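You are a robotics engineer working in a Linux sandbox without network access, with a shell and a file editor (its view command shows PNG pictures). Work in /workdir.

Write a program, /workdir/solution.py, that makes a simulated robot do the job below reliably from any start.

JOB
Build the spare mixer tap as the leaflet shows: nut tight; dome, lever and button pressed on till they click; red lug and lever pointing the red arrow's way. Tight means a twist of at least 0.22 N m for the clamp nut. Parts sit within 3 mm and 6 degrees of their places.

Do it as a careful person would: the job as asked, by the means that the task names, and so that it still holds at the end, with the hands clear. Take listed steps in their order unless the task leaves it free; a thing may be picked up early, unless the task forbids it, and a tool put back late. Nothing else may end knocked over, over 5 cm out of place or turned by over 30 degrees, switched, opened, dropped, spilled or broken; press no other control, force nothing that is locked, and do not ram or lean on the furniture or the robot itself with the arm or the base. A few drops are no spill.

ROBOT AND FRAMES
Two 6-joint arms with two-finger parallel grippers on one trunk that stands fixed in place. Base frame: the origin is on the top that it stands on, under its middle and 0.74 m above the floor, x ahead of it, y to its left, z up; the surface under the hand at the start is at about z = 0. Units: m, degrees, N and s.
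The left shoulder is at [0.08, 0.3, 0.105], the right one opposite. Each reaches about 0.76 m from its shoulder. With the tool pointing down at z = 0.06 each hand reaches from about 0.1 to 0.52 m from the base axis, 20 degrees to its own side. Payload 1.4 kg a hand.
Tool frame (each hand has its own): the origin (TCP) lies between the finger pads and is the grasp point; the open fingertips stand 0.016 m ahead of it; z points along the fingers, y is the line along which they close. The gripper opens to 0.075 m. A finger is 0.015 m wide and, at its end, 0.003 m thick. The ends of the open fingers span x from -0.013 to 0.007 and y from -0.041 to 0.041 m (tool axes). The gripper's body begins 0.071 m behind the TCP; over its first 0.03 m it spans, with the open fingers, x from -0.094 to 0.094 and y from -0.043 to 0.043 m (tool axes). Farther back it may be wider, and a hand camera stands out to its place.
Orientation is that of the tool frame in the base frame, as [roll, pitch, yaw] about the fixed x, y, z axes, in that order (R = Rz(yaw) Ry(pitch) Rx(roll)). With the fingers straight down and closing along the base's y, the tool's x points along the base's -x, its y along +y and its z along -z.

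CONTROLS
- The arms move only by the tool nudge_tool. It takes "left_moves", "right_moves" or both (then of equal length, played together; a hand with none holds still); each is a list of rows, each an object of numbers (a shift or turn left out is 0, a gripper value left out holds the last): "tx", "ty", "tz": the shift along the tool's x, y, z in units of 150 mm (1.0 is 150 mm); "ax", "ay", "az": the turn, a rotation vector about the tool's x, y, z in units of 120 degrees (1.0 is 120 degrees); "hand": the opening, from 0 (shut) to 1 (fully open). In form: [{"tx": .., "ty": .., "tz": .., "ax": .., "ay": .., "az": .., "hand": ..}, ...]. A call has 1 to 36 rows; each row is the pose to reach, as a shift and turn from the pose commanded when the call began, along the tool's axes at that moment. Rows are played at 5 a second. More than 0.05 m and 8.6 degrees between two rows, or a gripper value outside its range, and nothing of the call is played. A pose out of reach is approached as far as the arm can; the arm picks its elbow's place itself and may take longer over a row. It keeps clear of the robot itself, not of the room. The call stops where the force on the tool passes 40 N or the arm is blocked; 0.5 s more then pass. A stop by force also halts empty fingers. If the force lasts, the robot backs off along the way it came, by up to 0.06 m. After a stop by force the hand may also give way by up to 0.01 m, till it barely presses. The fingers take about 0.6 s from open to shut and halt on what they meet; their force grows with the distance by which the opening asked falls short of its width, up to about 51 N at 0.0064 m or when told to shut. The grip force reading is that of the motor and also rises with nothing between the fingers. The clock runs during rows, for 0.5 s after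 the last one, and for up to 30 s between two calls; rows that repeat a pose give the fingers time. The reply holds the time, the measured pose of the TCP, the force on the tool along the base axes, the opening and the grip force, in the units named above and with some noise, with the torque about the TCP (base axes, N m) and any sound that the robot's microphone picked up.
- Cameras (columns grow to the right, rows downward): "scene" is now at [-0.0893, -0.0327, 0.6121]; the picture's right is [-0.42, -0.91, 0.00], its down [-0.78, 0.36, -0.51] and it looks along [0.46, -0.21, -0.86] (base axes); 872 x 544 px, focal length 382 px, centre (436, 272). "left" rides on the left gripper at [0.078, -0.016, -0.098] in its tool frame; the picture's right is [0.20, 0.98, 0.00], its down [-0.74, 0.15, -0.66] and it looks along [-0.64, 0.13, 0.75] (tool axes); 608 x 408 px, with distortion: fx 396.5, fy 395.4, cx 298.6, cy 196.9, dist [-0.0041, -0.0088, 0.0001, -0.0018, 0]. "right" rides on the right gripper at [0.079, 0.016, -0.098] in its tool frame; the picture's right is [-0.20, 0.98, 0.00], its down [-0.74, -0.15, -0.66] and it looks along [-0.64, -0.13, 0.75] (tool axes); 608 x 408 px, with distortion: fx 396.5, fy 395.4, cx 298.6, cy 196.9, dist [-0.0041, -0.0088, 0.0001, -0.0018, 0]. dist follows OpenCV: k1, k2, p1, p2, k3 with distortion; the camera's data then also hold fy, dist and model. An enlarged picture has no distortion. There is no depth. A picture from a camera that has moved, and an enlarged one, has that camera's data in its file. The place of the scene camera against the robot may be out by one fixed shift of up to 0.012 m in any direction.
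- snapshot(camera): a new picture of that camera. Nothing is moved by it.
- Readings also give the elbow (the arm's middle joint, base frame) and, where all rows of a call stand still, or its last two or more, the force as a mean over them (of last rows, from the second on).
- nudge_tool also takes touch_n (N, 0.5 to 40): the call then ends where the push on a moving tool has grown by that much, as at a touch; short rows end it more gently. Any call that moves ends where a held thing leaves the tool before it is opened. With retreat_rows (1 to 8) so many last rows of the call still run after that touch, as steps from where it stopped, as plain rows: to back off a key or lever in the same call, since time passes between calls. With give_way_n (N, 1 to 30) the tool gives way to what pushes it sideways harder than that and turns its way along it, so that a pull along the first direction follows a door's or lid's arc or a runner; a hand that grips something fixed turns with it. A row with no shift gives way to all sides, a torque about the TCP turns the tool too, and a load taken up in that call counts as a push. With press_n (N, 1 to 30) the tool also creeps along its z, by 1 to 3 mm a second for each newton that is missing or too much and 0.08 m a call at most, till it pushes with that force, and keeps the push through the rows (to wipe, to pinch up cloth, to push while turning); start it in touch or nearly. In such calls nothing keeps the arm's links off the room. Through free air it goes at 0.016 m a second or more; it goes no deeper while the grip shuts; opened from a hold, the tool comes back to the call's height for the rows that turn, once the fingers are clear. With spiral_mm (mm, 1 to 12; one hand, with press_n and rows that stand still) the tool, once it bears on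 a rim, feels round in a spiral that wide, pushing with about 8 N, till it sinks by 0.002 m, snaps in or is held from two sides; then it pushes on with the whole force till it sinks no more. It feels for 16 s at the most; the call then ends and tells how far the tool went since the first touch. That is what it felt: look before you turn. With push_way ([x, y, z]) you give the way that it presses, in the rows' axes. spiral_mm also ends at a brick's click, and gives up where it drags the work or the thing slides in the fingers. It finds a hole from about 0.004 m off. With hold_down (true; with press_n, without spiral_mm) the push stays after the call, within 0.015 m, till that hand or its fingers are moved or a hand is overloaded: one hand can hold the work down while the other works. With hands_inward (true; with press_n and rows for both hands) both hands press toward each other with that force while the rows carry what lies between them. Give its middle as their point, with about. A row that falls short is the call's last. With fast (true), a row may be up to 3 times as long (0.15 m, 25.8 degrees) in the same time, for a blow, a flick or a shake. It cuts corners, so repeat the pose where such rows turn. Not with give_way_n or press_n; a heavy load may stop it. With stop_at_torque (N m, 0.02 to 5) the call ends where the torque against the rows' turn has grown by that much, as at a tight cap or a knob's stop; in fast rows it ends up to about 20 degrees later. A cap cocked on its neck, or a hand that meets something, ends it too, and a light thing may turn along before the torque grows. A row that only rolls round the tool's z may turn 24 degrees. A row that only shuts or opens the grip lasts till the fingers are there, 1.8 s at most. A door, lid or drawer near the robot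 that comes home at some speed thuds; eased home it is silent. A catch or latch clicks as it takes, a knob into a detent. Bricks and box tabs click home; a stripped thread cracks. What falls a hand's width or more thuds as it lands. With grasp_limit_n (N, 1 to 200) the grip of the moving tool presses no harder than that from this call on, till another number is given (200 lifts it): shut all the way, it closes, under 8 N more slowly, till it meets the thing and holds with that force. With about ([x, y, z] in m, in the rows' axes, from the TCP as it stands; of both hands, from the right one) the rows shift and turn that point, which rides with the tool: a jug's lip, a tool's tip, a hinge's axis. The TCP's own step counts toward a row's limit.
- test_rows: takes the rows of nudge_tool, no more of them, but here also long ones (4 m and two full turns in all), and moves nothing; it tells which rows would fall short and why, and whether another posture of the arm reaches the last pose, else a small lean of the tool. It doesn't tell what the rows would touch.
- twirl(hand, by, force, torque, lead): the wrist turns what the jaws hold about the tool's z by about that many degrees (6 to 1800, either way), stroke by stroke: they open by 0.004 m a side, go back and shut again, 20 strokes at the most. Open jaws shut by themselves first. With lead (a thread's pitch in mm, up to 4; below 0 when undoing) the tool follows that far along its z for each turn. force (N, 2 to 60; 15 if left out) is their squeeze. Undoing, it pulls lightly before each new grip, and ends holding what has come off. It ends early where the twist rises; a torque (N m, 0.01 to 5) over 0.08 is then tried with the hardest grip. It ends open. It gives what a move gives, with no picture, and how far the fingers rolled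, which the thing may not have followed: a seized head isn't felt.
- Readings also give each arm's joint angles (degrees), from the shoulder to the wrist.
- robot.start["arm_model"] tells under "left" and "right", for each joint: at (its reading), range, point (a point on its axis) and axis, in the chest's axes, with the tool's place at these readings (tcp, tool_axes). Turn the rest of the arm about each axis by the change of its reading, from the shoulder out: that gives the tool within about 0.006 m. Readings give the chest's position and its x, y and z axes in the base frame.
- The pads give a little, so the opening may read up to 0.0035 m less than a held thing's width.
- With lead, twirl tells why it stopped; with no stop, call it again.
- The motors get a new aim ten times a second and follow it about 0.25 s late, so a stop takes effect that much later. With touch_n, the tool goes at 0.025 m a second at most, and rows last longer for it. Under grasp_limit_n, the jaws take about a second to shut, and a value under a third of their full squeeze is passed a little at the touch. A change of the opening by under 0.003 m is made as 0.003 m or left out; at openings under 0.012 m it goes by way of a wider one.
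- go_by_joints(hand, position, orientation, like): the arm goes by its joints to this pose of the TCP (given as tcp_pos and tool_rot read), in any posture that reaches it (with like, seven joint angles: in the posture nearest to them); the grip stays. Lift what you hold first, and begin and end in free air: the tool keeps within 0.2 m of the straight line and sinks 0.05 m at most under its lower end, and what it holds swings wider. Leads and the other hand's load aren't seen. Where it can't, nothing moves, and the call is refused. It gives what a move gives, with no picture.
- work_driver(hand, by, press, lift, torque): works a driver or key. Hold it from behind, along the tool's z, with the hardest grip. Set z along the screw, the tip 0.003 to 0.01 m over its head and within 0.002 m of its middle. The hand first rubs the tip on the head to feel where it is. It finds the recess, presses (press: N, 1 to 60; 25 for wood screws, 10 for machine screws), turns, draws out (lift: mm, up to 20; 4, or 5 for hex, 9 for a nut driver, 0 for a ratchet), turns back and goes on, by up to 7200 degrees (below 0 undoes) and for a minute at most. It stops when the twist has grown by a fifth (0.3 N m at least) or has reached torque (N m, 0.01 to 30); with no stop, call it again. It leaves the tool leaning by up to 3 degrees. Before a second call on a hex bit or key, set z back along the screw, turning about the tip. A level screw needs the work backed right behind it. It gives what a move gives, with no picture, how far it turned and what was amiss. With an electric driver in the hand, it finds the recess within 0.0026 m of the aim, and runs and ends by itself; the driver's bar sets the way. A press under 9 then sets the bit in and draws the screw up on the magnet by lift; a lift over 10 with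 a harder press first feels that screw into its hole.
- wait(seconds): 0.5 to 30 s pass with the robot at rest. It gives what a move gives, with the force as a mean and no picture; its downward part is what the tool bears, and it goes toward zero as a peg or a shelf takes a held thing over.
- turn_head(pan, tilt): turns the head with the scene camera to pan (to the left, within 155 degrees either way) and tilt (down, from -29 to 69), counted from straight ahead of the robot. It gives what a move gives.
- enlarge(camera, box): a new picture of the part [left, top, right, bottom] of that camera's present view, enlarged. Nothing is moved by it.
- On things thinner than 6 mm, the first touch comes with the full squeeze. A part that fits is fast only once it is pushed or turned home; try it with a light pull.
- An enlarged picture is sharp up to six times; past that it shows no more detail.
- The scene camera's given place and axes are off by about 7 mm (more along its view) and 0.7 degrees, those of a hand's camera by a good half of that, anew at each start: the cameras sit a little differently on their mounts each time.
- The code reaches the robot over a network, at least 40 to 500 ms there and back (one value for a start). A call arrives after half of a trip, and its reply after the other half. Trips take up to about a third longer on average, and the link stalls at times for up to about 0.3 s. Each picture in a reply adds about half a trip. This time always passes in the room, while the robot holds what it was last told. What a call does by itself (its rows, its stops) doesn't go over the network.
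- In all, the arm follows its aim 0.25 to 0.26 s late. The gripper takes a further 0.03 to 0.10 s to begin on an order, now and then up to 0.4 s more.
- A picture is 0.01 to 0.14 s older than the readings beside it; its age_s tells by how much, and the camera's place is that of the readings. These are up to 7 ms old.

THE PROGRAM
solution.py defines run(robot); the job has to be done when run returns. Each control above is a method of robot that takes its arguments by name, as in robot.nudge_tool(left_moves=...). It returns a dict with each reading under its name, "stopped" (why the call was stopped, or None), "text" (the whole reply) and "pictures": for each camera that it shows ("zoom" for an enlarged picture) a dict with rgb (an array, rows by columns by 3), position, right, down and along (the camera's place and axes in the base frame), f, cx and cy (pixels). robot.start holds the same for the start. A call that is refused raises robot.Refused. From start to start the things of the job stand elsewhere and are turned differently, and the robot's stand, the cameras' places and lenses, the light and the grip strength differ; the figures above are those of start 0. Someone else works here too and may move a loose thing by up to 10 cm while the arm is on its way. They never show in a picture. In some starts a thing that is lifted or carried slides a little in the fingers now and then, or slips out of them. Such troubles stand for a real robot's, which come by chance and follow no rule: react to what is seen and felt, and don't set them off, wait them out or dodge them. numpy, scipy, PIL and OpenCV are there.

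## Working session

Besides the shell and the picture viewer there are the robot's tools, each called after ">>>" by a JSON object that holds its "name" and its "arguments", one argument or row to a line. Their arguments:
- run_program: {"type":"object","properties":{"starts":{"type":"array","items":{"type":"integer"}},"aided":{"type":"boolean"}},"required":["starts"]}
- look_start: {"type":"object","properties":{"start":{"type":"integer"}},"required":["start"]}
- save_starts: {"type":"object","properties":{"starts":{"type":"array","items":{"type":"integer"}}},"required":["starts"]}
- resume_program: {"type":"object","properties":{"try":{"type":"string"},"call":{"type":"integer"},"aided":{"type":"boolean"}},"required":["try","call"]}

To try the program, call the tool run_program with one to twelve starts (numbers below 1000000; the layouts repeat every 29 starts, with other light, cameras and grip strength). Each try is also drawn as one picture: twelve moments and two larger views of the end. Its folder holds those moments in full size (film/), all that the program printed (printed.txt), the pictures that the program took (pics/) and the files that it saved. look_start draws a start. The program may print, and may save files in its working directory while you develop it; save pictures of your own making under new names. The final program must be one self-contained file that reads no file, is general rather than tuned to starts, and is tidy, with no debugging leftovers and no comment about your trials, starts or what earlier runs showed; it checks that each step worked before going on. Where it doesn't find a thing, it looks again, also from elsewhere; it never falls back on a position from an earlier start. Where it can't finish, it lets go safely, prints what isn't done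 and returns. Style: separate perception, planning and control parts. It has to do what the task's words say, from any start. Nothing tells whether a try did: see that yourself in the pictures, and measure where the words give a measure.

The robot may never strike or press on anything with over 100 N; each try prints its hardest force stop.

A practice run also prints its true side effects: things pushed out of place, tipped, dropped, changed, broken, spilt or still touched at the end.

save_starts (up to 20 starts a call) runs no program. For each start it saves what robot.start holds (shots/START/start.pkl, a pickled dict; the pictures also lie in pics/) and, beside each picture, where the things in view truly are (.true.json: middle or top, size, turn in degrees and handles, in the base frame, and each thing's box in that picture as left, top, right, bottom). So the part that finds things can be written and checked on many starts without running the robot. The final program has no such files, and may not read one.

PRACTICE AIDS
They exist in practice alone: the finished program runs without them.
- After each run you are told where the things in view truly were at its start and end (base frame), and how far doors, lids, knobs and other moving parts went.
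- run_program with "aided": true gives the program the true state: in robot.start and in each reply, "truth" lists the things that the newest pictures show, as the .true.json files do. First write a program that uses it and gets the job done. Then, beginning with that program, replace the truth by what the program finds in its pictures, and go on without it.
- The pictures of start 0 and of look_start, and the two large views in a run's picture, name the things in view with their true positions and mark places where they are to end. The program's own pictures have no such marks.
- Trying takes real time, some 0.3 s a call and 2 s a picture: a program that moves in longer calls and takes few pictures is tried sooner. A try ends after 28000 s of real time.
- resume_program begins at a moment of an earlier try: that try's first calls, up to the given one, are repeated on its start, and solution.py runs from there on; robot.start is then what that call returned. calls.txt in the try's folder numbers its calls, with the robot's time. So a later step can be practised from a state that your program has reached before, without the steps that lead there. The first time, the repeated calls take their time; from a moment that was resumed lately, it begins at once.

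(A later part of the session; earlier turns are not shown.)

```bash
cd /workdir; cat src/c_vision.py src/e_finding.py
```

```text
# ======================================================================================
# PERCEPTION: pictures, and fitting the outline of a known shape to their edges
# ======================================================================================

class View:
    """A picture with its lens; T is the camera's pose in the base frame as far as it is known."""

    def __init__(self, picture):
        self.rgb = np.ascontiguousarray(picture["rgb"][:, :, :3]).astype(np.uint8)
        self.height, self.width = self.rgb.shape[:2]
        self.focal = np.array([picture["f"], picture.get("fy", picture["f"])], float)
        self.centre = np.array([picture["cx"], picture["cy"]], float) - 0.5
        self.dist = np.array(picture.get("dist", np.zeros(5)), float)
        u, _, vt = np.linalg.svd(np.array([picture["right"], picture["down"], picture["along"]], float).T)
        self.T = self.told = pose(picture["position"], u @ vt)
        self._slopes = None

    def pixels(self, points):
        """Pixels of points given in the camera's frame."""
        xy = points[..., :2] / np.maximum(points[..., 2:], 1e-3)
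        if self.dist.any():
            k1, k2, p1, p2, k3 = self.dist
            x, y = xy[..., 0], xy[..., 1]
            r2 = np.minimum(x * x + y * y, 1.5)
            gain = 1 + r2 * (k1 + r2 * (k2 + r2 * k3))
            xy = np.stack([x * gain + 2 * p1 * x * y + p2 * (r2 + 2 * x * x),
                           y * gain + 2 * p2 * x * y + p1 * (r2 + 2 * y * y)], -1)
        return xy * self.focal + self.centre

    def project(self, points):
        return self.pixels(apply(inv(self.T), points))

    def inside(self, uv, border=3):
        return ((uv >= border) & (uv <= (self.width - 1 - border, self.height - 1 - border))).all(-1)

    def on_plane(self, uv, height):
        """Base-frame points at that height which show at these pixels."""
        xy = (np.asarray(uv, float) - self.centre) / self.focal
        rays = np.concatenate([xy, np.ones_like(xy[..., :1])], -1) @ self.T[:3, :3].T
        return self.T[:3, 3] + rays * (height - self.T[2, 3]) / np.minimum(rays[..., 2:], -1e-3)

    def slopes(self):
        """Colour gradients along x and y, and the size of the grain in them."""
        if self._slopes is None:
            smooth = cv2.GaussianBlur(np.sqrt(self.rgb.astype(np.float32) + 12) * 20, (0, 0), 0.9)
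            gx, gy = (cv2.Scharr(smooth, -1, dx, 1 - dx, scale=1 / 32) for dx in (1, 0))
            grain = max(0.25, float(np.median(np.linalg.norm(gx[::5, ::5], axis=2))))
            self._slopes = gx, gy, grain
        return self._slopes

    def edges_across(self, uv, normals, reach):
        """For each point the offsets and strengths (0 to 1) of the edges along its normal."""
        gx, gy, grain = self.slopes()
        steps = np.arange(-reach - 1, reach + 2, dtype=np.float32)
        where = (uv[:, None] + normals[:, None] * steps[:, None]).astype(np.float32)
        sx, sy = (cv2.remap(g, where, None, cv2.INTER_LINEAR) for g in (gx, gy))
        nx, ny = normals[:, 0, None, None], normals[:, 1, None, None]
        across = np.linalg.norm(sx * nx + sy * ny, axis=2)
        along = np.linalg.norm(sx * ny - sy * nx, axis=2)[:, 1:-1]
        before, here, after = across[:, :-2], across[:, 1:-1], across[:, 2:]
        peak = (here >= before) & (here > after)
        offsets = steps[1:-1] + np.where(peak, 0.5 * (before - after) / np.minimum(before - 2 * here + after, -1e-6), 0)
        clear = np.maximum(here - 1.5 * along - grain, 0)
        return offsets, peak * clear / (clear + 4 * grain)


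class Trace:
    """Points on the visible outline of a mesh at pose T (camera frame), evenly spaced in the picture."""

    def __init__(self, view, mesh, T, blockers=(), count=260):
        eye = inv(T)[:3, 3]
        pairs = mesh.outline(eye)
        ends = apply(T, mesh.vertices[pairs])
        ahead = (ends[:, :, 2] > 0.02).any(1)
        pairs, ends = pairs[ahead], ends[ahead]
        depth = np.maximum(ends[:, :, 2].mean(1), 0.05)
        span = np.linalg.norm(np.cross(ends[:, 1] - ends[:, 0], unit(ends.mean(1))), axis=1) / depth * view.focal[0]
        total = np.r_[0, np.cumsum(span)]
        spacing = min(max(total[-1] / (1.6 * count), 1.5), 9.0)
        marks = np.arange(spacing / 2, total[-1], spacing)
        k = np.searchsorted(total, marks) - 1
        self.pairs, self.share = pairs[k], ((marks - total[k]) / span[k])[:, None]
        points = apply(T, self.points(mesh))
        keep = view.inside(view.pixels(points)) & (points[:, 2] > 0.02)
        for other, where in ((mesh, T), *blockers):
            back = inv(where)
            if keep.any():
                keep[keep] = ~other.hides(back[:3, 3], apply(back, points[keep]))
        self.pairs, self.share, points = self.pairs[keep], self.share[keep], points[keep]
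        self.uv = view.pixels(points)
        run = unit(mesh.vertices[self.pairs[:, 1]] - mesh.vertices[self.pairs[:, 0]]) @ T[:3, :3].T
        tangents = unit(view.pixels(points + 1e-4 * run) - self.uv)
        self.normals = np.c_[-tangents[:, 1], tangents[:, 0]]
        self.spacing = spacing

    def points(self, mesh):
        return mesh.vertices[self.pairs[:, 0]] * (1 - self.share) + mesh.vertices[self.pairs[:, 1]] * self.share


class Fit:
    """Adjusts parameters until the outlines of meshes lie on the edges in pictures.

    scene(x) gives (view, mesh, pose in the camera's frame) for each thing to be matched; spread is how far
    each parameter is expected to lie from zero; blockers are (mesh, pose) that only hide things.
    """

    def __init__(self, scene, spread, blockers=(), start=None):
        self.scene, self.spread, self.blockers = scene, np.array(spread, float), list(blockers)
        self.x = np.zeros(len(spread)) if start is None else np.array(start, float)
        self.information = np.diag(self.spread ** -2)
        self.support, self.supports, self.count = 0.0, [], 0

    def _linearise(self):
        things = self.scene(self.x)
        traces = [Trace(view, mesh, T, [(m, W) for v, m, W in things if v is view and m is not mesh] + self.blockers)
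                  for view, mesh, T in things]
        columns = []
        for step in np.eye(len(self.x)) * 1e-5:
            columns.append(np.vstack([view.pixels(apply(T, trace.points(mesh))) - trace.uv
                                      for (view, mesh, T), trace in zip(self.scene(self.x + step), traces)]) / 1e-5)
        return things, traces, np.stack(columns, -1)

    def slide(self, reach):
        """Finds the shift in the (one) picture that best lays the outlines on its edges, and takes it up."""
        things, traces, motion = self._linearise()
        if len(motion) < 12:
            return self
        gx, gy, grain = things[0][0].slopes()
        scale = max(1, int(reach / 22))
        size = np.sqrt((gx ** 2 + gy ** 2).sum(2))
        weight = 1 / (size + 5 * grain) ** 2
        field = np.dstack([((gx ** 2 - gy ** 2).sum(2)) * weight, 2 * (gx * gy).sum(2) * weight])
        field = cv2.GaussianBlur(field, (0, 0), 0.8 + 0.7 * scale)[::scale, ::scale]
        r = int(reach / scale) + 1
        field = np.pad(field, ((r, r + 1), (r, r + 1), (0, 0)))
        uv = np.round(np.vstack([t.uv for t in traces]) / scale).astype(int)
        nx, ny = np.vstack([t.normals for t in traces]).T
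        score = np.zeros((2 * r + 1, 2 * r + 1), np.float32)
        for (u, v), way in zip(uv, np.c_[nx * nx - ny * ny, 2 * nx * ny].astype(np.float32)):
            score += field[v:v + 2 * r + 1, u:u + 2 * r + 1] @ way
        rows, cols = np.mgrid[-r:r + 1, -r:r + 1]
        best = np.unravel_index(np.argmax(score * (1 - 0.15 * (rows ** 2 + cols ** 2) / r ** 2)), score.shape)
        J = motion.reshape(-1, len(self.x))
        wanted = np.tile([cols[best] * scale, rows[best] * scale], len(uv))
        self.x += np.linalg.solve(J.T @ J / len(J) + np.diag(self.spread ** -2), J.T @ wanted / len(J))
        return self

    def settle(self, reach=6.0, finest=0.7):
        """Draws the outlines onto the nearest edges, first loosely and then tightly."""
        prior = np.diag(self.spread ** -2)
        width = reach / 2
        while True:
            things, traces, motion = self._linearise()
            if len(motion) < 12:
                self.support, self.supports, self.count = 0.0, [0.0] * len(things), 0
                return self
            J = np.einsum("nk,nkp->np", np.vstack([t.normals for t in traces]), motion)
            found = [view.edges_across(t.uv, t.normals, int(3 * width + 2)) for (view, _, _), t in zip(things, traces)
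                     if len(t.uv)]
            offsets, strength = (np.vstack(f) for f in zip(*found))
            step = np.zeros(len(self.x))
            for sigma in np.maximum(width * np.array([1, 1, 0.85, 0.7, 0.6, 0.5]), finest):
                miss = offsets - (J @ step)[:, None]
                odds = strength * np.exp(-0.5 * (miss / sigma) ** 2)
                trust = odds / (odds.sum(1, keepdims=True) + 0.12)
                weight = trust.sum(1) / (sigma ** 2 * 12)
                self.information = J.T @ (J * weight[:, None]) + prior
                pull = J.T @ ((trust * miss).sum(1) / (sigma ** 2 * 12)) - prior @ (self.x + step)
                step += np.linalg.solve(self.information, pull)
            self.x += step
            if width <= 1.5 * finest:
                break
            width *= 0.55
        miss = np.abs(offsets - (J @ step)[:, None])
        hit = ((miss < 1.8 * finest) & (strength > 0.2)).any(1)
        parts = np.split(hit, np.cumsum([len(t.uv) for t in traces])[:-1])
        self.support, self.count = float(hit.mean()), int(hit.sum())
        self.supports = [float(p.mean()) if len(p) else 0.0 for p in parts]
        self.traces, self.hits = traces, parts
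        return self

    def doubt(self):
        return np.sqrt(np.diag(np.linalg.inv(self.information)))


# ======================================================================================
# PERCEPTION: finding things on the mat by their colours
# ======================================================================================

# Warmth (log red over blue) and greenness of each paint against the mat under the same light, and their spreads.
PAINTS = {"mat": (0, 0, 0.16, 0.055), "grey": (0.08, -0.16, 0.15, 0.055), "wood": (0.62, -0.1, 0.2, 0.07),
          "brass": (1.0, 0.1, 0.28, 0.09), "red": (1.15, -0.6, 0.4, 0.22), "blue": (-0.65, -0.16, 0.25, 0.1)}
CELL, TABLE_CORNER, TABLE_CELLS = 0.003, np.array([-0.3, -1.0]), (420, 668)
CORNERS = np.vstack([np.eye(3), -np.eye(3)])


def lattice(xs, ys, z):
    return np.array([(x, y, z) for x in xs for y in ys], float)


def circle(radius, z, count=10):
    a = np.arange(count) * 2 * math.pi / count
    return np.c_[radius * np.cos(a), radius * np.sin(a), np.full(count, z)]


def rim(x0, x1, half_width, z):
    """Points along the four sides of a rectangle."""
    along, across = np.linspace(x0, x1, 6)[1:-1], np.linspace(-half_width, half_width, 6)[1:-1]
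    return np.vstack([lattice(along, (-half_width, half_width), z), lattice((x0, x1), across, z)])


class Pattern:
    """How a thing is told from the mat. Each form is an attitude in which it may lie, with the paints at groups of
    points (millimetres) on it and round it; period is the yaw in degrees over which they differ. Its edges, or a
    red mark, then have to tell between as many yaws as it has fronts."""

    def __init__(self, shape, forms, period=1, fronts=1, mark=None, count=1):
        self.shape, self.forms, self.count, self.round = shape, forms, count, period == fronts == 1
        self.yaws = np.arange(0, period, 7.5 if shape.radius > 0.1 else 15) * DEG
        self.fronts = [pose(shape.middle) @ turn_z(k * 2 * math.pi / fronts) @ pose(-shape.middle) for k in range(fronts)]
        self.mark = None if mark is None else np.array(mark, float) * MM


def form(on, around, attitude=np.eye(4)):
    return attitude, *([(paint, np.array(points, float) * MM) for paint, points in groups] for groups in (on, around))


def plate_forms(paint, top):
    return [form([(paint, lattice((-17, 17), (-108, -75, -42, 42, 75, 108), top))],
                 [("not grey", lattice((-40, 40), (-90, -30, 30, 90), top)),
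                  ("not grey", lattice((-10, 10), (-138, 138), top))], shift(z=height * MM)) for height in (14, 0)]


def spout_form(height, roll, pitch):
    attitude = shift(z=height * MM) @ turn_x(roll * DEG) @ turn_y(pitch * DEG)
    path, level = np.array(SPOUT_PATH), attitude[:2, :3]
    x, z = (np.interp(np.arange(0.8, 8, 0.6) ** 1.6 / 8 ** 0.6, np.arange(len(path)), c) for c in path.T[:2])
    along = np.c_[x, 0 * x, z]
    ahead = unit(level @ (along[5] - along[0])) @ level
    aside = np.cross(attitude[2, :3], ahead)
    hub = [(0, 0, 21) + 46 * (ahead * math.cos(a) + aside * math.sin(a)) for a in np.arange(90, 271, 45) * DEG]
    return form([("grey", along), ("grey", np.vstack([circle(22, z, 6) for z in (10, 34)]))],
                [("not grey", np.vstack([along[:8] + 30 * aside, along[:8] - 30 * aside])),
                 ("not grey", np.vstack([hub, along[-3] + 42 * ahead]))], attitude)


BOARD_PATTERN = Pattern(BOARD, [form([("light", lattice((-66, -35, 35, 66), (-135, -70, 70, 135), DECK)),
                                      ("brass", [(0, 0, z) for z in (50, 62, 80, 90)])],
                                     [("not grey", rim(-94, 94, 164, DECK))])], 180, fronts=2, mark=(60, 0, DECK + 0.3))
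PATTERNS = [
    Pattern(LEAFLET, [form([("grey", lattice((-88 + 0.58 * z,), (-195, -100, 0, 100, 195), z + 8)) for z in (3, 45)],
                           [("mat", lattice((-110,), (-190, -100, 0, 100, 190), 0)),
                            *(("mat", lattice((-90, -70, -50), (side * 228,), 12)) for side in (-1, 1))])], 360),
    Pattern(STAND, [form([("wood", lattice((-26, 30, 80, 130, 184), (-26, 0, 26), 14))],
                         [("not wood", rim(-48, 206, 50, 14))])], 180, fronts=2),
    Pattern(REST, [form([("wood", lattice((-80, -10, 0, 10, 80), (-62, 62), 12)),
                         ("wood", lattice((0,), (-40, -20, 0, 20, 40), 5))],
                        [("not wood", lattice((-100, -12, 12, 100), (-88, 88), 12))])], 180),
    Pattern(PLATE, plate_forms("light", 11), 180),
    Pattern(GASKET, plate_forms("dark", 4), 180),
    Pattern(SPOUT, [spout_form(*lie) for lie in ((14, 0, 0), (18, 0, 17), (12.3, 0, 30), (20, 45, 30), (20, -45, 30),
                                                 (25, 92, 30), (25, -92, 30))], 360),
    Pattern(NUT, [form([("brass", circle(16, 16))], [("not brass", circle(34, 10))])]),
    Pattern(CARTRIDGE, [form([("blue", np.vstack([circle(7, 9, 5), circle(11, 22, 5)]))], [("not blue", circle(30, 12))])],
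            fronts=12, mark=(17.6, 0, 15)),
    Pattern(BUTTON, [form([("red", circle(4, 8, 5))], [("mat", circle(20, 5))])]),
    Pattern(LEVER, [form([("grey", circle(11, 20, 8)), ("grey", [(x, 0, 12 + 0.3 * x) for x in (28, 38, 48, 58)])],
                         [("not grey", circle(32, 12)[2:9]), ("not grey", lattice((42, 58), (-20, 20), 26))])], 360),
    Pattern(DOME, [form([("grey", np.vstack([circle(17, 24), circle(20, 12)]))], [("not grey", circle(40, 13))])]),
    Pattern(RING, [form([("light", circle(21.5, 6, 14))], [("mat", circle(6, 4, 4)), ("mat", circle(34, 4, 14))])], count=2)]


def likeness(form_, T, sample):
    """How well the paints suit a form at pose T, from 0 to 1; sample gives a paint's likelihood at a point."""
    return math.prod((sum(sample(paint, p) for p in apply(T, points)) / len(points) + 0.03) ** (0.5 / len(groups))
                     for groups in form_[1:] for paint, points in groups)


def tints(rgb):
    """Brightness, warmth and greenness of colours, as logarithms."""
    r, g, b = np.moveaxis(np.log(rgb.astype(np.float32) + 8), -1, 0)
    return np.stack([(r + g + b) / 3, r - b, g - (r + b) / 2], -1)


def redness(view, mesh, T, point):
    """Whether a point of a thing shows red (1) or not (-1); 0 where the thing itself hides it."""
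    uv = view.project(apply(T, point))
    if not view.inside(uv) or mesh.hides(apply(inv(T), view.T[:3, 3]), point[None])[0]:
        return 0
    return 1 if tints(cv2.getRectSubPix(view.rgb, (5, 5), tuple(map(float, uv))))[..., 2].mean() < -0.2 else -1


class Chart:
    """A view sorted into paints, and which of its pixels are taken up by what is known already."""

    def __init__(self, view):
        self.view = view
        tint = tints(cv2.GaussianBlur(view.rgb.astype(np.float32), (0, 0), 0.6))
        green = cv2.erode(((tint[..., 2] > 0.1) & (np.abs(tint[..., 1] - 0.08) < 0.42)).astype(np.float32), None)
        small = cv2.resize(np.dstack([tint * green[..., None], green]), None, fx=0.25, fy=0.25,
                           interpolation=cv2.INTER_AREA)
        mat = cv2.resize(sum(weight * cv2.GaussianBlur(small, (0, 0), blur) for blur, weight in
                             ((2, 1), (6, 0.1), (20, 0.01), (60, 0.001))), (view.width, view.height))
        mat = mat[..., :3] / (mat[..., 3:] + 1e-12)
        bright, warm, greenness = np.moveaxis(tint - mat, -1, 0)
        vivid = 0.18 / np.clip(mat[..., 2], 0.12, 0.24)
        odds = {name: np.exp(-0.5 * (((warm * vivid - w) / dw) ** 2 + ((greenness * vivid - g) / dg) ** 2))
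                for name, (w, g, dw, dg) in PAINTS.items()}
        total = sum(odds.values()) + 0.004
        self.paints = {name: value / total for name, value in odds.items()}
        self.paints["light"] = self.paints["grey"] * np.clip(0.5 + 3 * (bright - 0.05), 0, 1)
        self.paints["dark"] = self.paints["grey"] - self.paints["light"]
        self.ground = view.on_plane(np.dstack(np.mgrid[:view.height, :view.width][::-1]), 0)[..., :2]
        self.hidden = np.linalg.norm(self.ground, axis=2) > 2.5

    def cover(self, outlines):
        """Mask of the convex hulls of sets of points."""
        mask = np.zeros(self.hidden.shape, np.uint8)
        for points in outlines:
            points = apply(inv(self.view.T), points)
            if points[:, 2].min() > 0.015:
                cv2.fillConvexPoly(mask, cv2.convexHull(np.round(self.view.pixels(points)).astype(np.int32)), 1)
        return mask

    def hide(self, mesh, T):
        faces = apply(T, mesh.vertices)[mesh.faces[mesh.facing(apply(inv(T), self.view.T[:3, 3]))]]
        self.hidden |= cv2.dilate(self.cover(faces), None) > 0

    def hide_robot(self, solids):
        """Hides the large patches within the rough outline of the robot, but not small things beside it."""
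        rough = self.cover(map(skin_of, solids))
        _, patches, sizes, _ = cv2.connectedComponentsWithStats(rough & (self.paints["mat"] < 0.5), connectivity=4)
        self.hidden |= (patches > 0) & (sizes[patches, cv2.CC_STAT_AREA] > (0.09 * self.view.focal[0]) ** 2)

    def hide_beyond(self, borders):
        self.hidden |= (self.ground @ borders[:, :2].T + borders[:, 2] > -0.01).any(2)

    def shows(self, points):
        """Which of the points are in plain view."""
        points = apply(inv(self.view.T), points)
        uv = self.view.pixels(points)
        seen = self.view.inside(uv) & (points[:, 2] > 0.02)
        seen[seen] = self.hidden[tuple(np.round(uv[seen]).astype(int).T[::-1])] == 0
        return seen

    @staticmethod
    def unknown(paint):
        """What counts for a paint where it cannot be seen."""
        return 0.55 if paint.startswith(("not", "mat")) else 0.3

    def image(self, paint):
        """How likely a paint is at each pixel."""
        name = paint.removeprefix("not ")
        return np.where(self.hidden, self.unknown(paint), self.paints[name] if name == paint else 1 - self.paints[name])

    def layer(self, paint, height):
        """The same for each cell of the table, at that height."""
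        back, (fx, fy), (cx, cy) = inv(self.view.T), self.view.focal, self.view.centre
        plane = np.c_[back[:3, 0] * CELL, back[:3, 1] * CELL, apply(back, np.r_[TABLE_CORNER, height])]
        return cv2.warpPerspective(self.image(paint).astype(np.float32),
                                   np.array([[fx, 0, cx], [0, fy, cy], [0, 0, 1]]) @ plane, TABLE_CELLS,
                                   flags=cv2.INTER_LINEAR | cv2.WARP_INVERSE_MAP, borderValue=self.unknown(paint))

    def match(self, pattern, T):
        """How well the paints suit the thing at this pose."""
        image = functools.cache(self.image)

        def sample(paint, point):
            uv = self.view.project(point)
            return image(paint)[round(uv[1]), round(uv[0])] if self.view.inside(uv) else self.unknown(paint)

        return max(likeness(form_, T, sample) for form_ in pattern.forms)

    def mat_points(self):
        """Points on the borders of the mat as far as it shows."""
        green = cv2.morphologyEx((self.layer("mat", 0) > 0.7).astype(np.uint8), cv2.MORPH_OPEN, np.ones((7, 7)))
        patches = [c[:, 0] for c in cv2.findContours(green, cv2.RETR_EXTERNAL, cv2.CHAIN_APPROX_SIMPLE)[0]
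                   if cv2.contourArea(c) * CELL ** 2 > 0.004]
        return np.vstack([np.zeros((0, 2)), *patches]) * CELL + TABLE_CORNER

    def search(self, pattern):
        """Yields, the likeliest place first, the poses in which the thing may lie there."""
        (width, height), pad, scores, yaws = TABLE_CELLS, 110, [], []

        @functools.cache
        def layer(paint, level):
            return np.pad(self.layer(paint, level * 0.004), pad)

        def sample(paint, point):
            x, y = pad + np.round(point[:2] / CELL).astype(int)
            return layer(paint, round(point[2] / 0.004))[y:y + height, x:x + width]

        def centred(T):
            return shift(*-apply(T, pattern.shape.middle)[:2]) @ T

        for form_ in pattern.forms:
            maps = np.array([likeness(form_, centred(turn_z(yaw) @ form_[0]), sample) for yaw in pattern.yaws])
            scores.append(maps.max(0))
            yaws.append(maps.argmax(0))
        scores = np.array(scores)
        while scores.max() > 0.62:
            _, row, column = np.unravel_index(scores.argmax(), scores.shape)
            near = np.hypot(*np.ogrid[-row:height - row, -column:width - column]) * CELL < 0.012 + pattern.shape.radius / 3
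            poses = []
            for score, yaw, form_ in zip(scores * near, yaws, pattern.forms):
                row, column = np.unravel_index(score.argmax(), score.shape)
                if score.max() > scores.max() - 0.12:
                    poses.append(shift(*TABLE_CORNER + (column * CELL, row * CELL))
                                 @ centred(turn_z(pattern.yaws[yaw[row, column]]) @ form_[0]))
            yield poses, scores.max()
            scores[:, near] = 0


def identify(view, pattern, poses, blockers, supports):
    """The best of these poses for a thing after fitting it to the edges of a close view, and the fit."""
    shape, found = pattern.shape, []
    reach, tilt = min(0.02, 0.006 + shape.radius / 12), 0.12 if shape is SPOUT else 0.015
    spread = [reach, reach, 0.008, tilt, tilt, 1e-4 if pattern.round else 0.01 / shape.radius]
    for T in poses:
        for front in pattern.fronts:
            T_fit, fit = locate(view, shape.mesh, T @ front, spread, blockers, reach)
            red = 0 if pattern.mark is None else redness(view, shape.mesh, T_fit, pattern.mark)
            found.append((fit.count * fit.support * 1.3 ** red, T_fit, fit))
    _, T, fit = max(found, key=lambda entry: entry[0])
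    ray = unit(apply(T, shape.middle) - view.T[:3, 3])
    if shape is SPOUT:
        for _ in range(4):
            points = apply(T, shape.mesh.vertices)
            T = pose(ray * min(points[:, 2].min(), distance(supports, points).min()) / -ray[2]) @ T
        return T, fit
    levels = [pose(T[:3, 3] + ray * (form_[0][2, 3] - T[2, 3]) / ray[2]) @ turn_z(yaw_of(T)) for form_ in pattern.forms]
    return next((T for T in levels if distance(supports, apply(T, shape.skin)).min() < 0.008), levels[-1]), fit


def mat_borders(points):
    """The rectangle round points of the mat, as four (outward x, outward y, minus distance from the origin)."""
    corners = cv2.boxPoints(cv2.minAreaRect(points.astype(np.float32))).astype(float)
    outward = unit((corners + np.roll(corners, 1, axis=0)) / 2 - corners.mean(0))
    return np.c_[outward, -(outward * corners).sum(1)]
```

```bash
cd /workdir; cat src/d_kinematics.py src/e_locating.py
```

```text
# ======================================================================================
# KINEMATICS of one arm in the frame of its own base; all functions take stacks of inputs
# ======================================================================================

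ARM_BASES = {"left": shift(0.06, 0.3, 0.105), "right": shift(0.06, -0.3, 0.105)}
SHOULDER, UPPER_ARM, FOREARM, WRIST = 0.02, 0.264, (0.245, 0.06), 0.074
TOOL_OFFSET = np.array([0.044, 0.0, 0.1663])
TOOL_AXES = np.array([[0, 0, 1.0], [0, 1, 0], [-1, 0, 0]])
JOINT_LOW = np.array([-140, -80, -68, -88, -88, -118]) * DEG
JOINT_HIGH = np.array([140, 110, 66, 88, 88, 118]) * DEG
JOINT_STIFFNESS = np.array([80, 80, 80, 10, 10, 10.0])


def turns(axis, angles):
    """Stack of rotation matrices about the x (0), y (1) or z (2) axis."""
    R = np.zeros(np.shape(angles) + (3, 3))
    i, j = (axis + 1) % 3, (axis + 2) % 3
    R[..., axis, axis] = 1
    R[..., i, i] = R[..., j, j] = np.cos(angles)
    R[..., j, i] = np.sin(angles)
    R[..., i, j] = -R[..., j, i]
    return R


def forward(q):
    """Tool pose, the points of shoulder, elbow, forearm end and wrist, and the axis of the fifth joint."""
    swing, upper, fore, pitch = q[..., 0], q[..., 1], q[..., 1:3].sum(-1), q[..., 1:4].sum(-1)
    out = np.cumsum([SHOULDER + 0 * upper, UPPER_ARM * np.sin(upper),
                     FOREARM[0] * np.cos(fore) + FOREARM[1] * np.sin(fore), WRIST * np.cos(pitch)], axis=0)
    high = np.cumsum([0 * upper, UPPER_ARM * np.cos(upper),
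                      FOREARM[1] * np.cos(fore) - FOREARM[0] * np.sin(fore), -WRIST * np.sin(pitch)], axis=0)
    points = np.moveaxis(np.stack([out * np.cos(swing), out * np.sin(swing), high], -1), 0, -2)
    link = turns(2, swing) @ turns(1, pitch)
    T = np.zeros(q.shape[:-1] + (4, 4))
    T[..., :3, :3] = link @ turns(2, q[..., 4]) @ turns(0, q[..., 5]) @ TOOL_AXES
    T[..., :3, 3] = points[..., 3, :] + T[..., :3, :3] @ TOOL_OFFSET
    T[..., 3, 3] = 1
    return T, points, link[..., 2]


def inverse(T, stretch=False):
    """Joint angles for tool poses; where they are out of reach, not-a-number or else the arm stretched."""
    R = T[..., :3, :3]
    wrist = T[..., :3, 3] - R @ TOOL_OFFSET
    swing = np.arctan2(wrist[..., 1], wrist[..., 0])
    M = turns(2, -swing) @ R @ TOOL_AXES.T
    pitch = np.arctan2(-M[..., 2, 0], M[..., 0, 0])
    out = np.hypot(wrist[..., 0], wrist[..., 1]) - SHOULDER - WRIST * np.cos(pitch)
    high = wrist[..., 2] + WRIST * np.sin(pitch)
    fore = math.hypot(*FOREARM)
    cosine = (out ** 2 + high ** 2 - UPPER_ARM ** 2 - fore ** 2) / (2 * UPPER_ARM * fore)
    bend = np.arccos(np.where(np.abs(cosine) <= 1, cosine, 1.0 if stretch else np.nan))
    upper = np.arctan2(out, high) - np.arctan2(fore * np.sin(bend), UPPER_ARM + fore * np.cos(bend))
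    elbow = bend - math.pi / 2 + math.atan2(FOREARM[1], FOREARM[0])
    return np.stack([swing, upper, elbow, pitch - upper - elbow, np.arcsin(np.clip(M[..., 1, 0], -1, 1)),
                     np.arctan2(-M[..., 1, 2], M[..., 1, 1])], -1)


def joint_margin(q):
    """Least distance of any joint from its end, or of the wrist from where the first joint would lose its say."""
    upper, fore, pitch = q[..., 1], q[..., 1:3].sum(-1), q[..., 1:4].sum(-1)
    out = SHOULDER + UPPER_ARM * np.sin(upper) + FOREARM[0] * np.cos(fore) + FOREARM[1] * np.sin(fore) \
        + WRIST * np.cos(pitch)
    return np.nan_to_num(np.minimum(np.minimum(q - JOINT_LOW, JOINT_HIGH - q).min(-1), (out - 0.05) / 0.25), nan=-9.0)


def jacobian(q, point):
    """For each joint, the shift of a point that rides on the tool and the tool's turn (6 x 6)."""
    T, points, fifth = forward(q)
    level = np.stack([-np.sin(q[..., 0]), np.cos(q[..., 0]), 0 * q[..., 0]], -1)
    axes = np.stack([UP + 0 * level, level, level, level, fifth, T[..., :3, 2]], -2)
    levers = point[..., None, :] - np.concatenate([0 * points[..., :1, :], points, points[..., 3:, :]], -2)
    return np.concatenate([np.cross(axes, levers), axes], -1)


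def strain(q, wrench):
    """How far the soft joints have to be asked beyond q for a force and a torque at the tool's origin."""
    return jacobian(q, forward(q)[0][..., :3, 3]) @ wrench / JOINT_STIFFNESS


def tool_axes(heading, lean):
    """Tool pose with the fingers down, leaning forward toward the heading."""
    return turn_z(heading) @ turn_y(-lean) @ np.diag([-1.0, 1, -1, 1])


def hand_balls():
    """Balls (x, y, z, radius in metres) that cover the hand, and which finger (-1, 0, 1) moves each."""
    finger = [(5, 1.3, 15, 1.4), (-4, 1.3, 15, 1.4), (5, 1.6, 9, 1.7), (-9, 1.6, 9, 1.7), (4.5, 2.2, 2, 2.3),
              (-16, 2.2, 2, 2.3), (3.5, 3, -7, 3.1), (-22, 3, -7, 3.1), (2.5, 4.2, -17, 4.3), (-14, 4.2, -17, 4.3),
              (-29, 4.2, -17, 4.3), (0.5, 7.2, -29, 6), (-20, 7, -29, 6), (-39, 7, -29, 6), (-1, 10.5, -42, 8),
              (-28, 10, -42, 8), (-54, 9, -45, 7), (-72, 9, -50, 7), (-3, 13, -59, 10), (-30, 13, -59, 10),
              (-60, 13, -59, 10), (-89, 10, -55, 8)]
    body = [(x, y, -78, 12) for x in (-2, -23, -44, -65, -86) for y in (-34, 0, 34)]
    body += [(-44, 0, -105, 32), (-84, 0, -98, 20), (-44, 0, -140, 32), (5, 0, -121, 10), (30, 0, -119, 13),
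             (55, 0, -117, 16), (87, 14, -111, 23), (87, -14, -111, 23)]
    balls = np.array(finger + [(x, -y, z, r) for x, y, z, r in finger] + body) * MM
    return balls, np.repeat([1, -1, 0], [len(finger), len(finger), len(body)])


HAND_BALLS, BALL_FINGER = hand_balls()
# Balls on the links: shares of shoulder, elbow, forearm end and wrist, offset along the fifth joint, radius.
LINK_BALLS = np.array([(0.75, 0.25, 0, 0, 0, 0.045), (0.5, 0.5, 0, 0, 0, 0.045), (0.25, 0.75, 0, 0, 0, 0.045),
                       (0, 1, 0, 0, 0, 0.06), (0, 0.75, 0.25, 0, 0, 0.065), (0, 0.5, 0.5, 0, 0, 0.055),
                       (0, 0.25, 0.75, 0, 0, 0.045), (0, 0, 1, 0, 0, 0.045), (0, 0, 0, 1, 0, 0.04),
                       (0, 0, 0, 1, 0.06, 0.042)])
SIGHTING_WEIGHTS = 1 / np.array([0.5 * MM] * 3 + [0.0018] * 3)


def hand_ball_centres(T, opening):
    return carried(T, HAND_BALLS[:, :3] + np.multiply.outer(np.multiply.outer(opening, BALL_FINGER), (0, 0.5, 0)))


class ArmModel:
    """One arm as it truly stands: its base, joint zeros and camera mount differ from what it reports."""

    SPREAD = np.r_[0.015, 0.008, 0.004, 0.012, 0.015, 0.012,
                   1e-4, 0.008, 0.008, 0.05, 0.05, 0.05,
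                   0.0005, 0.0005, 0.0005, 0.004, 0.004, 0.004]

    def __init__(self, side, mount):
        self.side, self.seen_mount, self.sightings = side, mount, []
        self.adopt(np.zeros(len(self.SPREAD)))

    def adopt(self, x):
        self.x = x
        self.base, self.zeros, self.mount = moved(ARM_BASES[self.side], x[:6]), x[6:12], moved(self.seen_mount, x[12:])

    def tool(self, q):
        """True tool poses at these joint readings."""
        return self.base @ forward(q + self.zeros)[0]

    def joints(self, T):
        """Joint readings at which the tool truly has these poses."""
        return inverse(inv(self.base) @ T) - self.zeros

    def margin(self, q):
        return np.minimum(joint_margin(q), joint_margin(q + self.zeros))

    def balls(self, q, opening):
        """Centres and radii of the balls that cover hand and links."""
        T, points, fifth = forward(q + self.zeros)
        hand = hand_ball_centres(T, opening)
        links = LINK_BALLS[:, :4] @ points + LINK_BALLS[:, 4:5] * fifth[..., None, :]
        return apply(self.base, np.concatenate([hand, links], -2)), np.r_[HAND_BALLS[:, 3], LINK_BALLS[:, 5]]

    def sensitivity(self, q, point):
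        """How much each unknown shows, in standard errors, in a view of a point from each set of joints."""
        x, cameras = self.x, []
        for step in np.vstack([0 * x, np.diag(self.SPREAD) * 0.01]):
            self.adopt(x + step)
            cameras.append(self.tool(q) @ self.mount)
        self.adopt(x)
        D = np.array(cameras[1:]) @ np.linalg.inv(cameras[0])
        effect = np.concatenate([D[..., :3, :3] @ point + D[..., :3, 3] - point, D[..., (2, 0, 1), (1, 2, 0)]], -1)
        return (effect * SIGHTING_WEIGHTS * 100).transpose(1, 2, 0)

    def learn(self, q, seen, truth, weights):
        """Takes in that a thing with the pose truth showed at the pose seen (camera frame), and refits."""
        self.sightings.append((q, seen, truth, weights))
        qs, seens, truths, weights = (np.array(column) for column in zip(*self.sightings))

        def misses(x):
            self.adopt(x)
            T = self.tool(qs) @ self.mount @ seens
            turn = Rotation.from_matrix(T[:, :3, :3] @ truths[:, :3, :3].transpose(0, 2, 1)).as_rotvec()
            miss = (np.c_[T[:, :3, 3] - truths[:, :3, 3], turn] * weights).ravel()
            return np.r_[miss / (1 + (miss / 2.5) ** 2) ** 0.25, x / self.SPREAD]

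        self.adopt(least_squares(misses, self.x, x_scale=self.SPREAD, max_nfev=15).x)


# ======================================================================================
# PERCEPTION: exact poses of the fingers, the tap and the parts in a hand camera's view
# ======================================================================================

POST_MARK = shift(z=0.08)


def best_of(fits):
    return max(fits, key=lambda fit: fit.count * fit.support)


def find_mount(told, views):
    """Pose of a hand's camera in its tool frame, from (view, opening) pairs that show the fingers."""
    fingers = [(view, fingers_at(opening)) for view, opening in views]

    def scene(count):
        return lambda x: [(view, mesh, inv(moved(told, x))) for view, mesh in fingers[:count]]

    spread = [0.004] * 3 + [0.006] * 3
    rough = best_of(Fit(scene(1), spread, start=[0, 0, depth, 0, 0, 0]).slide(24).settle(12)
                    for depth in (-0.004, 0, 0.004))
    fine = Fit(scene(len(fingers)), spread, start=rough.x).settle(8)
    return moved(told, fine.x) if fine.support > 0.3 else told


def sight_board(view, board, blockers, rough):
    """The board's pose in the camera's frame and the fit, where the camera's own pose is in doubt."""
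    guess = inv(view.T) @ board.T

    def scene(x):
        return [(view, BOARD.mesh, twist(x) @ guess)]

    spread = [0.008] * 3 + [0.04] * 3
    fit = best_of(Fit(scene, spread, blockers, start=[0, 0, 0, 0, 0, roll]).slide(70 if rough else 30).settle(10)
                  for roll in ((-0.08, -0.04, 0, 0.04, 0.08) if rough else (-0.02, 0.02)))
    return twist(fit.x) @ guess, fit


def locate(view, mesh, T, spread, blockers, reach, turns_=(0,)):
    """Pose of a thing that lies within about reach of T, and the fit; turns_ are yaws to start from."""
    back = inv(view.T)
    pixels = reach * view.focal[0] / norm(T[:3, 3] - view.T[:3, 3])

    def scene(x):
        return [(view, mesh, back @ moved(T, x))]

    fit = best_of(Fit(scene, spread, blockers, start=[0, 0, 0, 0, 0, yaw]).slide(pixels).settle(max(6, pixels / 4))
                  for yaw in turns_)
    return moved(T, fit.x), fit


def surroundings(T, shape, reach):
    """Points that span the part of a thing near its axis, and some room round it."""
    near = shape.skin[np.linalg.norm(shape.skin[:, :2], axis=1) < 0.075]
    return (apply(T, near)[:, None] + np.vstack([np.eye(3), -np.eye(3)]) * reach).reshape(-1, 3)


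def locate_held(view, shape, held, mount, opening, reach, blockers=()):
    """Pose in the tool's frame of a part between the fingers, and the fit."""
    tool, pivot = inv(mount), pose(FINGERTIP * 0.6)
    pixels = reach * view.focal[0] / norm(mount[:3, 3])

    def pose_at(x):
        return pivot @ twist(x) @ inv(pivot) @ held

    def scene(x):
        return [(view, shape.mesh, tool @ pose_at(x))]

    spread, blockers = [reach / 2, 0.0005, reach / 2, 0.02, 0.12, 0.03], [(fingers_at(opening), tool), *blockers]
    fit = Fit(scene, spread, blockers).slide(pixels).settle(max(6, pixels / 2))
    if fit.support < 0.85:
        swings = (-0.2, -0.12, -0.06, 0.06, 0.12, 0.2) + ((-0.4, -0.3, 0.3, 0.4) if fit.support < 0.6 else ())
        fit = best_of([fit] + [Fit(scene, spread, blockers, start=[0, 0, 0, 0, swing, 0]).slide(pixels)
                               .settle(max(6, pixels / 2)) for swing in swings])
    return pose_at(fit.x), fit


def locate_fit(view, board, tap, height, shape, tool, held, opening, reach):
    """The board's pose and a held part's pose in the tool's frame, as they show together in one view;
    the latter is None unless both are found."""
    back, mark = inv(view.T), board @ shift(z=height)
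    pixels = reach * view.focal[0] / norm(mark[:3, 3] - view.T[:3, 3])

    def body(x):
        return tap, back @ moved(mark, x) @ shift(z=-height)

    def fit_tap(part):
        return Fit(lambda x: [(view, *body(x))], [0.3 * reach] * 3 + [0.003] * 3,
                   [(fingers_at(opening), back @ tool), (shape.mesh, back @ tool @ part)]
                   ).slide(pixels).settle(max(6, pixels / 2))

    tap_fit = fit_tap(held)
    found, part_fit = locate_held(view, shape, held, inv(tool) @ view.T, opening,
                                  reach * (3 if shape is SPOUT else 1), [body(tap_fit.x)])
    if norm(offset(held, found)[:3]) > 1.5 * MM:
        tap_fit = fit_tap(found)
    both = part_fit.support > 0.45 and tap_fit.support > 0.3
    return moved(mark, tap_fit.x) @ shift(z=-height), found if both else None


def locate_on_tap(view, board, tap, shape, homes, swing, blockers):
    """A part's pose in the board's frame, starting from each of several, and the share of its outline found."""
    back = inv(view.T)
    body = Fit(lambda x: [(view, tap, back @ shift(*x) @ board)], [0.0015] * 3,
               blockers + [(shape.mesh, back @ board @ homes[0])]).slide(14).settle(6)
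    where, found = back @ shift(*body.x) @ board, []
    for T in homes:
        fit = Fit(lambda x: [(view, shape.mesh, where @ moved(T, x))], [0.0004, 0.0004, 0.002, 0.015, 0.015, swing],
                  blockers + [(tap, where)]).settle(7)
        found.append((moved(T, fit.x), fit))
    return max(found, key=lambda pair: pair[1].count * pair[1].support)
```

```bash
cd /workdir; sed -n 1,290p src/f_planning.py
```

```text
# ======================================================================================
# PLANNING: the room and the free paths through it
# ======================================================================================

FAR = 0.05
ROBOT_SOLIDS = [disc(58, 0, 70), disc(30, 0, 700)]
SCENE_EYE = np.array([-0.09, -0.02, 0.61])
FOLDED = np.array([0, -30, 15, 70, 0, 0]) * DEG
PARKED = {"left": np.array([20, -40, 14, 15, 0, 0]) * DEG, "right": np.array([-20, -40, 14, 15, 0, 0]) * DEG}
FINGERTIP_BALLS = np.r_[(BALL_FINGER != 0) & (HAND_BALLS[:, 2] > -0.01), np.zeros(len(LINK_BALLS), bool)]


def other_side(side):
    return "left" if side == "right" else "right"


def distance(solids, points, radii=0.0):
    """Gap between each ball and the nearest solid, FAR at the most."""
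    flat = points.reshape(-1, 3).astype(np.float32)
    reach = FAR + np.max(radii)
    gaps = np.full(len(flat), reach, np.float32)
    if not len(flat):
        return gaps.reshape(points.shape[:-1])
    columns, low, high = flat.T.copy(), flat.min(0), flat.max(0)
    for T, half, rounding in solids:
        middle, size = T[:3, 3], np.abs(T[:3, :3]) @ half + reach
        if (middle + size < low).any() or (middle - size > high).any():
            continue
        near = np.flatnonzero(np.abs(columns[2] - middle[2]) < size[2])
        for axis in (1, 0):
            near = near[np.abs(columns[axis, near] - middle[axis]) < size[axis]]
        x, y, z = (np.abs((flat[near] - middle) @ T[:3, :3]) - (half - (rounding, rounding, 0))).T
        side = np.hypot(np.maximum(x, 0), np.maximum(y, 0)) + np.minimum(np.maximum(x, y), 0) - rounding
        gap = np.hypot(np.maximum(side, 0), np.maximum(z, 0)) + np.minimum(np.maximum(side, z), 0)
        gaps[near] = np.minimum(gaps[near], gap)
    return np.minimum(gaps.reshape(points.shape[:-1]) - radii, FAR)


class Thing:
    """A shape at a pose; fitted once it is part of the tap."""

    def __init__(self, shape, T, fitted=False):
        self.shape, self.T, self.fitted = shape, T, fitted

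    def solids(self):
        return placed(self.shape.solids, self.T)

    def middle(self):
        return apply(self.T, self.shape.middle)


class Room:
    """What is known to stand on the table, the mat's borders and the walls behind them, and the arms."""

    def __init__(self):
        self.things, self.walls, self.arms = [], [], {}
        self.board = self.mat = None

    def all(self, shape, fitted=False):
        return [thing for thing in self.things if thing.shape is shape and thing.fitted == fitted]

    def solids(self, without=(), fitted=True):
        return ROBOT_SOLIDS + self.walls + [solid for thing in self.things if thing not in without
                                            and (fitted or not thing.fitted) for solid in thing.solids()]

    def arm_solids(self, side, q):
        centres, radii = self.arms[side].balls(q, FULL_OPENING)
        chosen = np.r_[0, np.flatnonzero(BALL_FINGER < 0)[0], np.flatnonzero(radii > 0.02)]
        return [(pose(c), np.full(3, max(r, 0.04)), max(r, 0.04)) for c, r in zip(centres[chosen], radii[chosen])] \
            + placed([disc(55, -105, 40), block(-38, 38, -102, 102, -105, -95)], self.arms[side].base)

    def space(self, side, without=(), other=None):
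        """The free space of one arm, with the other one parked or at the given joints."""
        idle = other_side(side)
        others = self.arm_solids(idle, PARKED[idle] if other is None else other)
        return Space(self.arms[side], self.solids(without) + others, self.solids(without, fitted=False) + others)

    def tap_mesh(self, without=()):
        """The board with all that is fitted on it, in the board's frame."""
        return sum((thing.shape.mesh.at(inv(self.board.T) @ thing.T) for thing in self.things
                    if thing.fitted and thing is not self.board and thing not in without), BOARD.mesh)

    def move_board(self, T):
        change = T @ inv(self.board.T)
        for thing in self.things:
            if thing.fitted:
                thing.T = change @ thing.T

    def on_tap(self, T):
        return norm(T[:2, 3] - self.board.T[:2, 3]) < 0.012 and T[2, 3] > 0.03 and tilt_of(T) < 25 * DEG

    def lift(self, thing):
        """How far a thing has to be raised straight up before it is free."""
        if self.on_tap(thing.T):
            top = max(other.T[2, 3] + other.shape.top for other in self.things
                      if other.fitted and other.shape is not SPOUT)
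            return max(0.01, top + 0.008 - thing.T[2, 3])
        return 0.055 if thing.shape is SPOUT and tilt_of(thing.T) < 8 * DEG else 0.025


class Space:
    """Collision tests for one arm."""

    def __init__(self, arm, solids, loose):
        self.arm, self.loose = arm, loose
        self.solids = solids + placed([block(-38, 38, -102, 102, -105, -98)], arm.base)
        self.column = placed([disc(46, -105, 50)], arm.base)

    def gaps(self, q, opening):
        """Gap of each ball of hand and links to the room, the table and the arm's own column."""
        centres, radii = self.arm.balls(q, opening)
        gaps = np.minimum(distance(self.solids, centres, radii), centres[..., 2] - radii)
        hand = len(HAND_BALLS)
        wary = radii[:hand] + np.where(HAND_BALLS[:, 0] > 0.08, 0.018, 0)
        gaps[..., :hand] = np.minimum(gaps[..., :hand], distance(self.column, centres[..., :hand, :], wary))
        return gaps

    def load_gap(self, T, shape, solids=None):
        """Least gap of a shape at these poses."""
        return distance((self.solids if solids is None else solids) + self.column, carried(T, shape.skin)).min(-1)

    def crowding(self, q, opening):
        """Cost of standing at these joints: nothing in free air, infinite in collision."""
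        gaps = self.gaps(q, opening)
        cost = (np.clip(1 - gaps / np.where(FINGERTIP_BALLS, 0.005, 0.014), 0, 1) ** 2 *
                np.where(FINGERTIP_BALLS, 0.25, 1.5)).sum(-1)
        return np.where((gaps > np.where(FINGERTIP_BALLS, -0.0012, 0.002)).all(-1), cost, np.inf)

    def sight_gap(self, q, point):
        """How near the arm comes to the line from the scene camera to a point."""
        centres, radii = self.arm.balls(q, 0.03)
        way = unit(SCENE_EYE - point)
        along = np.maximum((centres - point) @ way, 0)
        return (np.linalg.norm(centres - point - along[..., None] * way, axis=-1) - radii).min(-1)

    def clearance(self, q, opening, load):
        gap = self.gaps(q, opening).min(-1)
        if load is not None:
            shape, held = load
            T = self.arm.tool(q) @ held
            gap = np.minimum(gap, np.minimum(self.load_gap(T, shape), carried(T, shape.skin)[..., 2].min(-1)))
        return gap

    def path(self, start, goal, opening, load=None, margin=0.022):
        """Corner points of a free way between two sets of joints, or None."""
        ends = np.array([start, goal])
        end_gaps, end_points = self.clearance(ends, opening, load), self.arm.tool(ends)[:, :3, 3]
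        least = min(0, self.arm.margin(ends).min()) - 1e-6

        def free(q):
            away = np.linalg.norm(self.arm.tool(q)[:, None, :3, 3] - end_points, axis=2)
            needed = np.minimum(margin, (0.7 * np.maximum(end_gaps, 0) + np.minimum(end_gaps, 0) + 0.2 * away).min(1))
            return (self.clearance(q, opening, load) >= needed - 0.0005) & (self.arm.margin(q) >= least)

        def passable(a, b):
            return free(np.linspace(a, b, 3 + int(np.abs(a - b).max() / 0.02))).all()

        if passable(start, goal):
            return [start, goal]
        chance = np.random.default_rng(0)
        for count, scatter in ((250, 0.25), (700, 0.5)):
            share = np.clip(chance.uniform(-0.4, 1.4, (count, 1)), 0, 1)
            size = scatter * chance.uniform(0.15, 1.2, (count, 1))
            nodes = start + share * (goal - start) + size * (chance.normal(size=(count, 6)) * (0.7, 1, 1, 1, 0.6, 1)
                                                             - (0, 0.6, 0.2, 0.2, 0, 0))
            nodes = nodes[self.arm.margin(nodes) > 2 * DEG]
            nodes = np.vstack([ends, nodes[free(nodes)][:160]])
            lengths = np.linalg.norm((nodes[:, None] - nodes) * (1.3, 1.3, 1, 0.7, 0.7, 0.5), axis=2) + 0.12
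            checked = set()
            for _ in range(400):
                before = dijkstra(lengths, indices=0, return_predecessors=True)[1]
                if before[1] < 0:
                    break
                chain = [1]
                while chain[-1]:
                    chain.append(before[chain[-1]])
                for a, b in zip(chain, chain[1:]):
                    if (a, b) not in checked and not passable(nodes[a], nodes[b]):
                        lengths[a, b] = lengths[b, a] = np.inf
                        break
                    checked.add((a, b))
                else:
                    return list(nodes[chain[::-1]])
        return self.path(start, goal, opening, load, margin / 2) if margin > 0.008 else None

    def posture_cost(self, stations, least=2 * DEG):
        """Cost of tool poses that follow each other: stations are (stack of poses, openings or None)."""
        joints = [self.arm.joints(T) for T, _ in stations]
        margin = np.min([self.arm.margin(q) for q in joints], axis=0)
        cost = np.where(margin > least, 3 * np.clip(1 - margin / (10 * DEG), 0, 1) ** 2, np.inf)
        cost += 0.3 * np.nan_to_num(joints[0][..., 5] / 2) ** 2
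        for q, (_, opening) in zip(joints, stations):
            if opening is not None:
                alive = np.isfinite(cost)
                cost[alive] += self.crowding(q[alive], np.broadcast_to(opening, cost.shape)[alive]) / 2
        return cost


def viewpoints(space, mark, near, far, margin, seed):
    """Sets of joints, in free air, at which the hand's camera sees a point from a distance in that range."""
    arm, chance, count = space.arm, np.random.default_rng(seed), 6000
    toward = mark - arm.base[:3, 3]
    R = (turns(2, math.atan2(toward[1], toward[0]) + chance.uniform(-1.3, 1.3, count))
         @ turns(1, -chance.uniform(-0.3, 0.8, count)) @ np.diag([-1.0, 1, -1]) @ turns(2, chance.normal(0, 0.3, count)))
    rays = unit(np.c_[chance.uniform(-0.3, 0.3, count), chance.uniform(-0.35, 0.0, count), np.ones(count)])
    T = np.tile(np.eye(4), (count, 1, 1))
    T[:, :3, :3] = R
    T[:, :3, 3] = mark - np.einsum("nij,nj->ni", R, apply(arm.mount, rays * chance.uniform(near, far, (count, 1))))
    q = arm.joints(T)
    q = q[arm.margin(q) > 4 * DEG][:600]
    return q[space.gaps(q, FULL_OPENING).min(1) > margin]


def next_board_view(space, board, start, seed):
    """Joints from which a view of the board tells most about the arm, for little travel."""
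    arm, mark = space.arm, (board.T @ POST_MARK)[:3, 3]
    q = viewpoints(space, mark, 0.17, 0.3, 0.045 if len(arm.sightings) < 2 else 0.025, seed)
    if not len(q):
        raise Trouble("the board cannot be seen from anywhere")
    rim = apply(board.T, BOARD.skin[np.abs(BOARD.skin[:, 2] - DECK * MM) < 1e-4])
    seen = carried(np.linalg.inv(arm.tool(q) @ arm.mount), rim)
    share = (np.abs(seen[..., :2]) < seen[..., 2:] * (0.72, 0.48)).all(-1).mean(1)
    known = arm.sensitivity(np.array([s[0] for s in arm.sightings]).reshape(-1, 6), mark).reshape(-1, len(arm.x))
    J = arm.sensitivity(q, mark)
    gain = np.linalg.slogdet(np.eye(len(arm.x)) + known.T @ known + J.transpose(0, 2, 1) @ J)[1]
    return q[np.argmax(gain - 0.8 * np.abs(q - start).max(1) + 12 * np.minimum(share, 0.75))]


# ======================================================================================
# PLANNING: the leaflet's steps, and the grasps with which each part gets home
# ======================================================================================

BACK_OFF = 0.045
HOVER = 0.007
PRESS_FORCES = (9, 14, 18, 22, 26, 30, 34)
LEANS = np.arange(-30, 46, 5) * DEG
HEADINGS = np.arange(0, 360, 10) * DEG


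def opened(width):
    return np.minimum(width + 0.016, FULL_OPENING)


def pinch(heading, lean, lowest, level, behind=0.0):
    """Tool pose whose fingers reach down to the height lowest and cross the part's axis at the height level,
    or as far behind it as given (millimetres)."""
    tip = lowest + 5.7 * abs(math.sin(lean))
    ahead = (level - tip) * math.tan(lean) - behind
    return turn_z(heading) @ shift(ahead * MM, 0, tip * MM) @ tool_axes(0, lean) @ pose(-FINGERTIP)


def lean_cost(lean):
    return ((lean - 12 * DEG) / (25 * DEG)) ** 2 * 0.7


class Grasps:
    """Tool poses in a part's frame, from rows of (pose, width in millimetres, cost, family, fit for fitting).

    Grasps of one family differ only by the part's own symmetry.
    """

    def __init__(self, shape, rows):
        T, width, cost, family, fits = (np.array(column) for column in zip(*rows))
        width, keep = width * MM, np.ones(len(T), bool)
        for opening, back, least in ((width + 0.002, 0, -0.0007), (opened(width), 0, 0.002),
                                     (opened(width), BACK_OFF / 2, 0.002), (opened(width), BACK_OFF, 0.002)):
            gaps = distance(shape.solids, hand_ball_centres(T @ shift(z=-back), opening), HAND_BALLS[:, 3])
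            keep &= (gaps > np.where(BALL_FINGER != 0, least, 0.006)).all(1)
        self.T, self.width, self.cost, self.fits = T[keep], width[keep], cost[keep], fits[keep]
        self.family = np.unique(family[keep], return_inverse=True)[1]
        self.first = np.unique(self.family, return_index=True)[1]


def round_grasps(width, lowest, level, symmetric=True, fits=True):
    return [(pinch(heading, lean, lowest, level), width, lean_cost(lean), 100 * i + (0 if symmetric else k), fits)
            for i, lean in enumerate(LEANS) for k, heading in enumerate(HEADINGS)]


def plate_grasps(width, depths):
    """Grasps across a long plate near its hole, from (lowest, cost) pairs."""
    choices = [(lean, behind, *depth) for lean in LEANS for behind in (-20, 0, 20, 35) for depth in depths]
    return [(pinch(heading, lean, lowest, 6, behind), width, lean_cost(lean) + abs(behind) / 40 + cost, k, True)
            for k, (lean, behind, lowest, cost) in enumerate(choices) for heading in (90 * DEG, 270 * DEG)]


def cartridge_grasps():
    """The cartridge is fitted by its stem; round its body it can only be moved."""
    return round_grasps(28, 3, 15, symmetric=False, fits=False) + [
```

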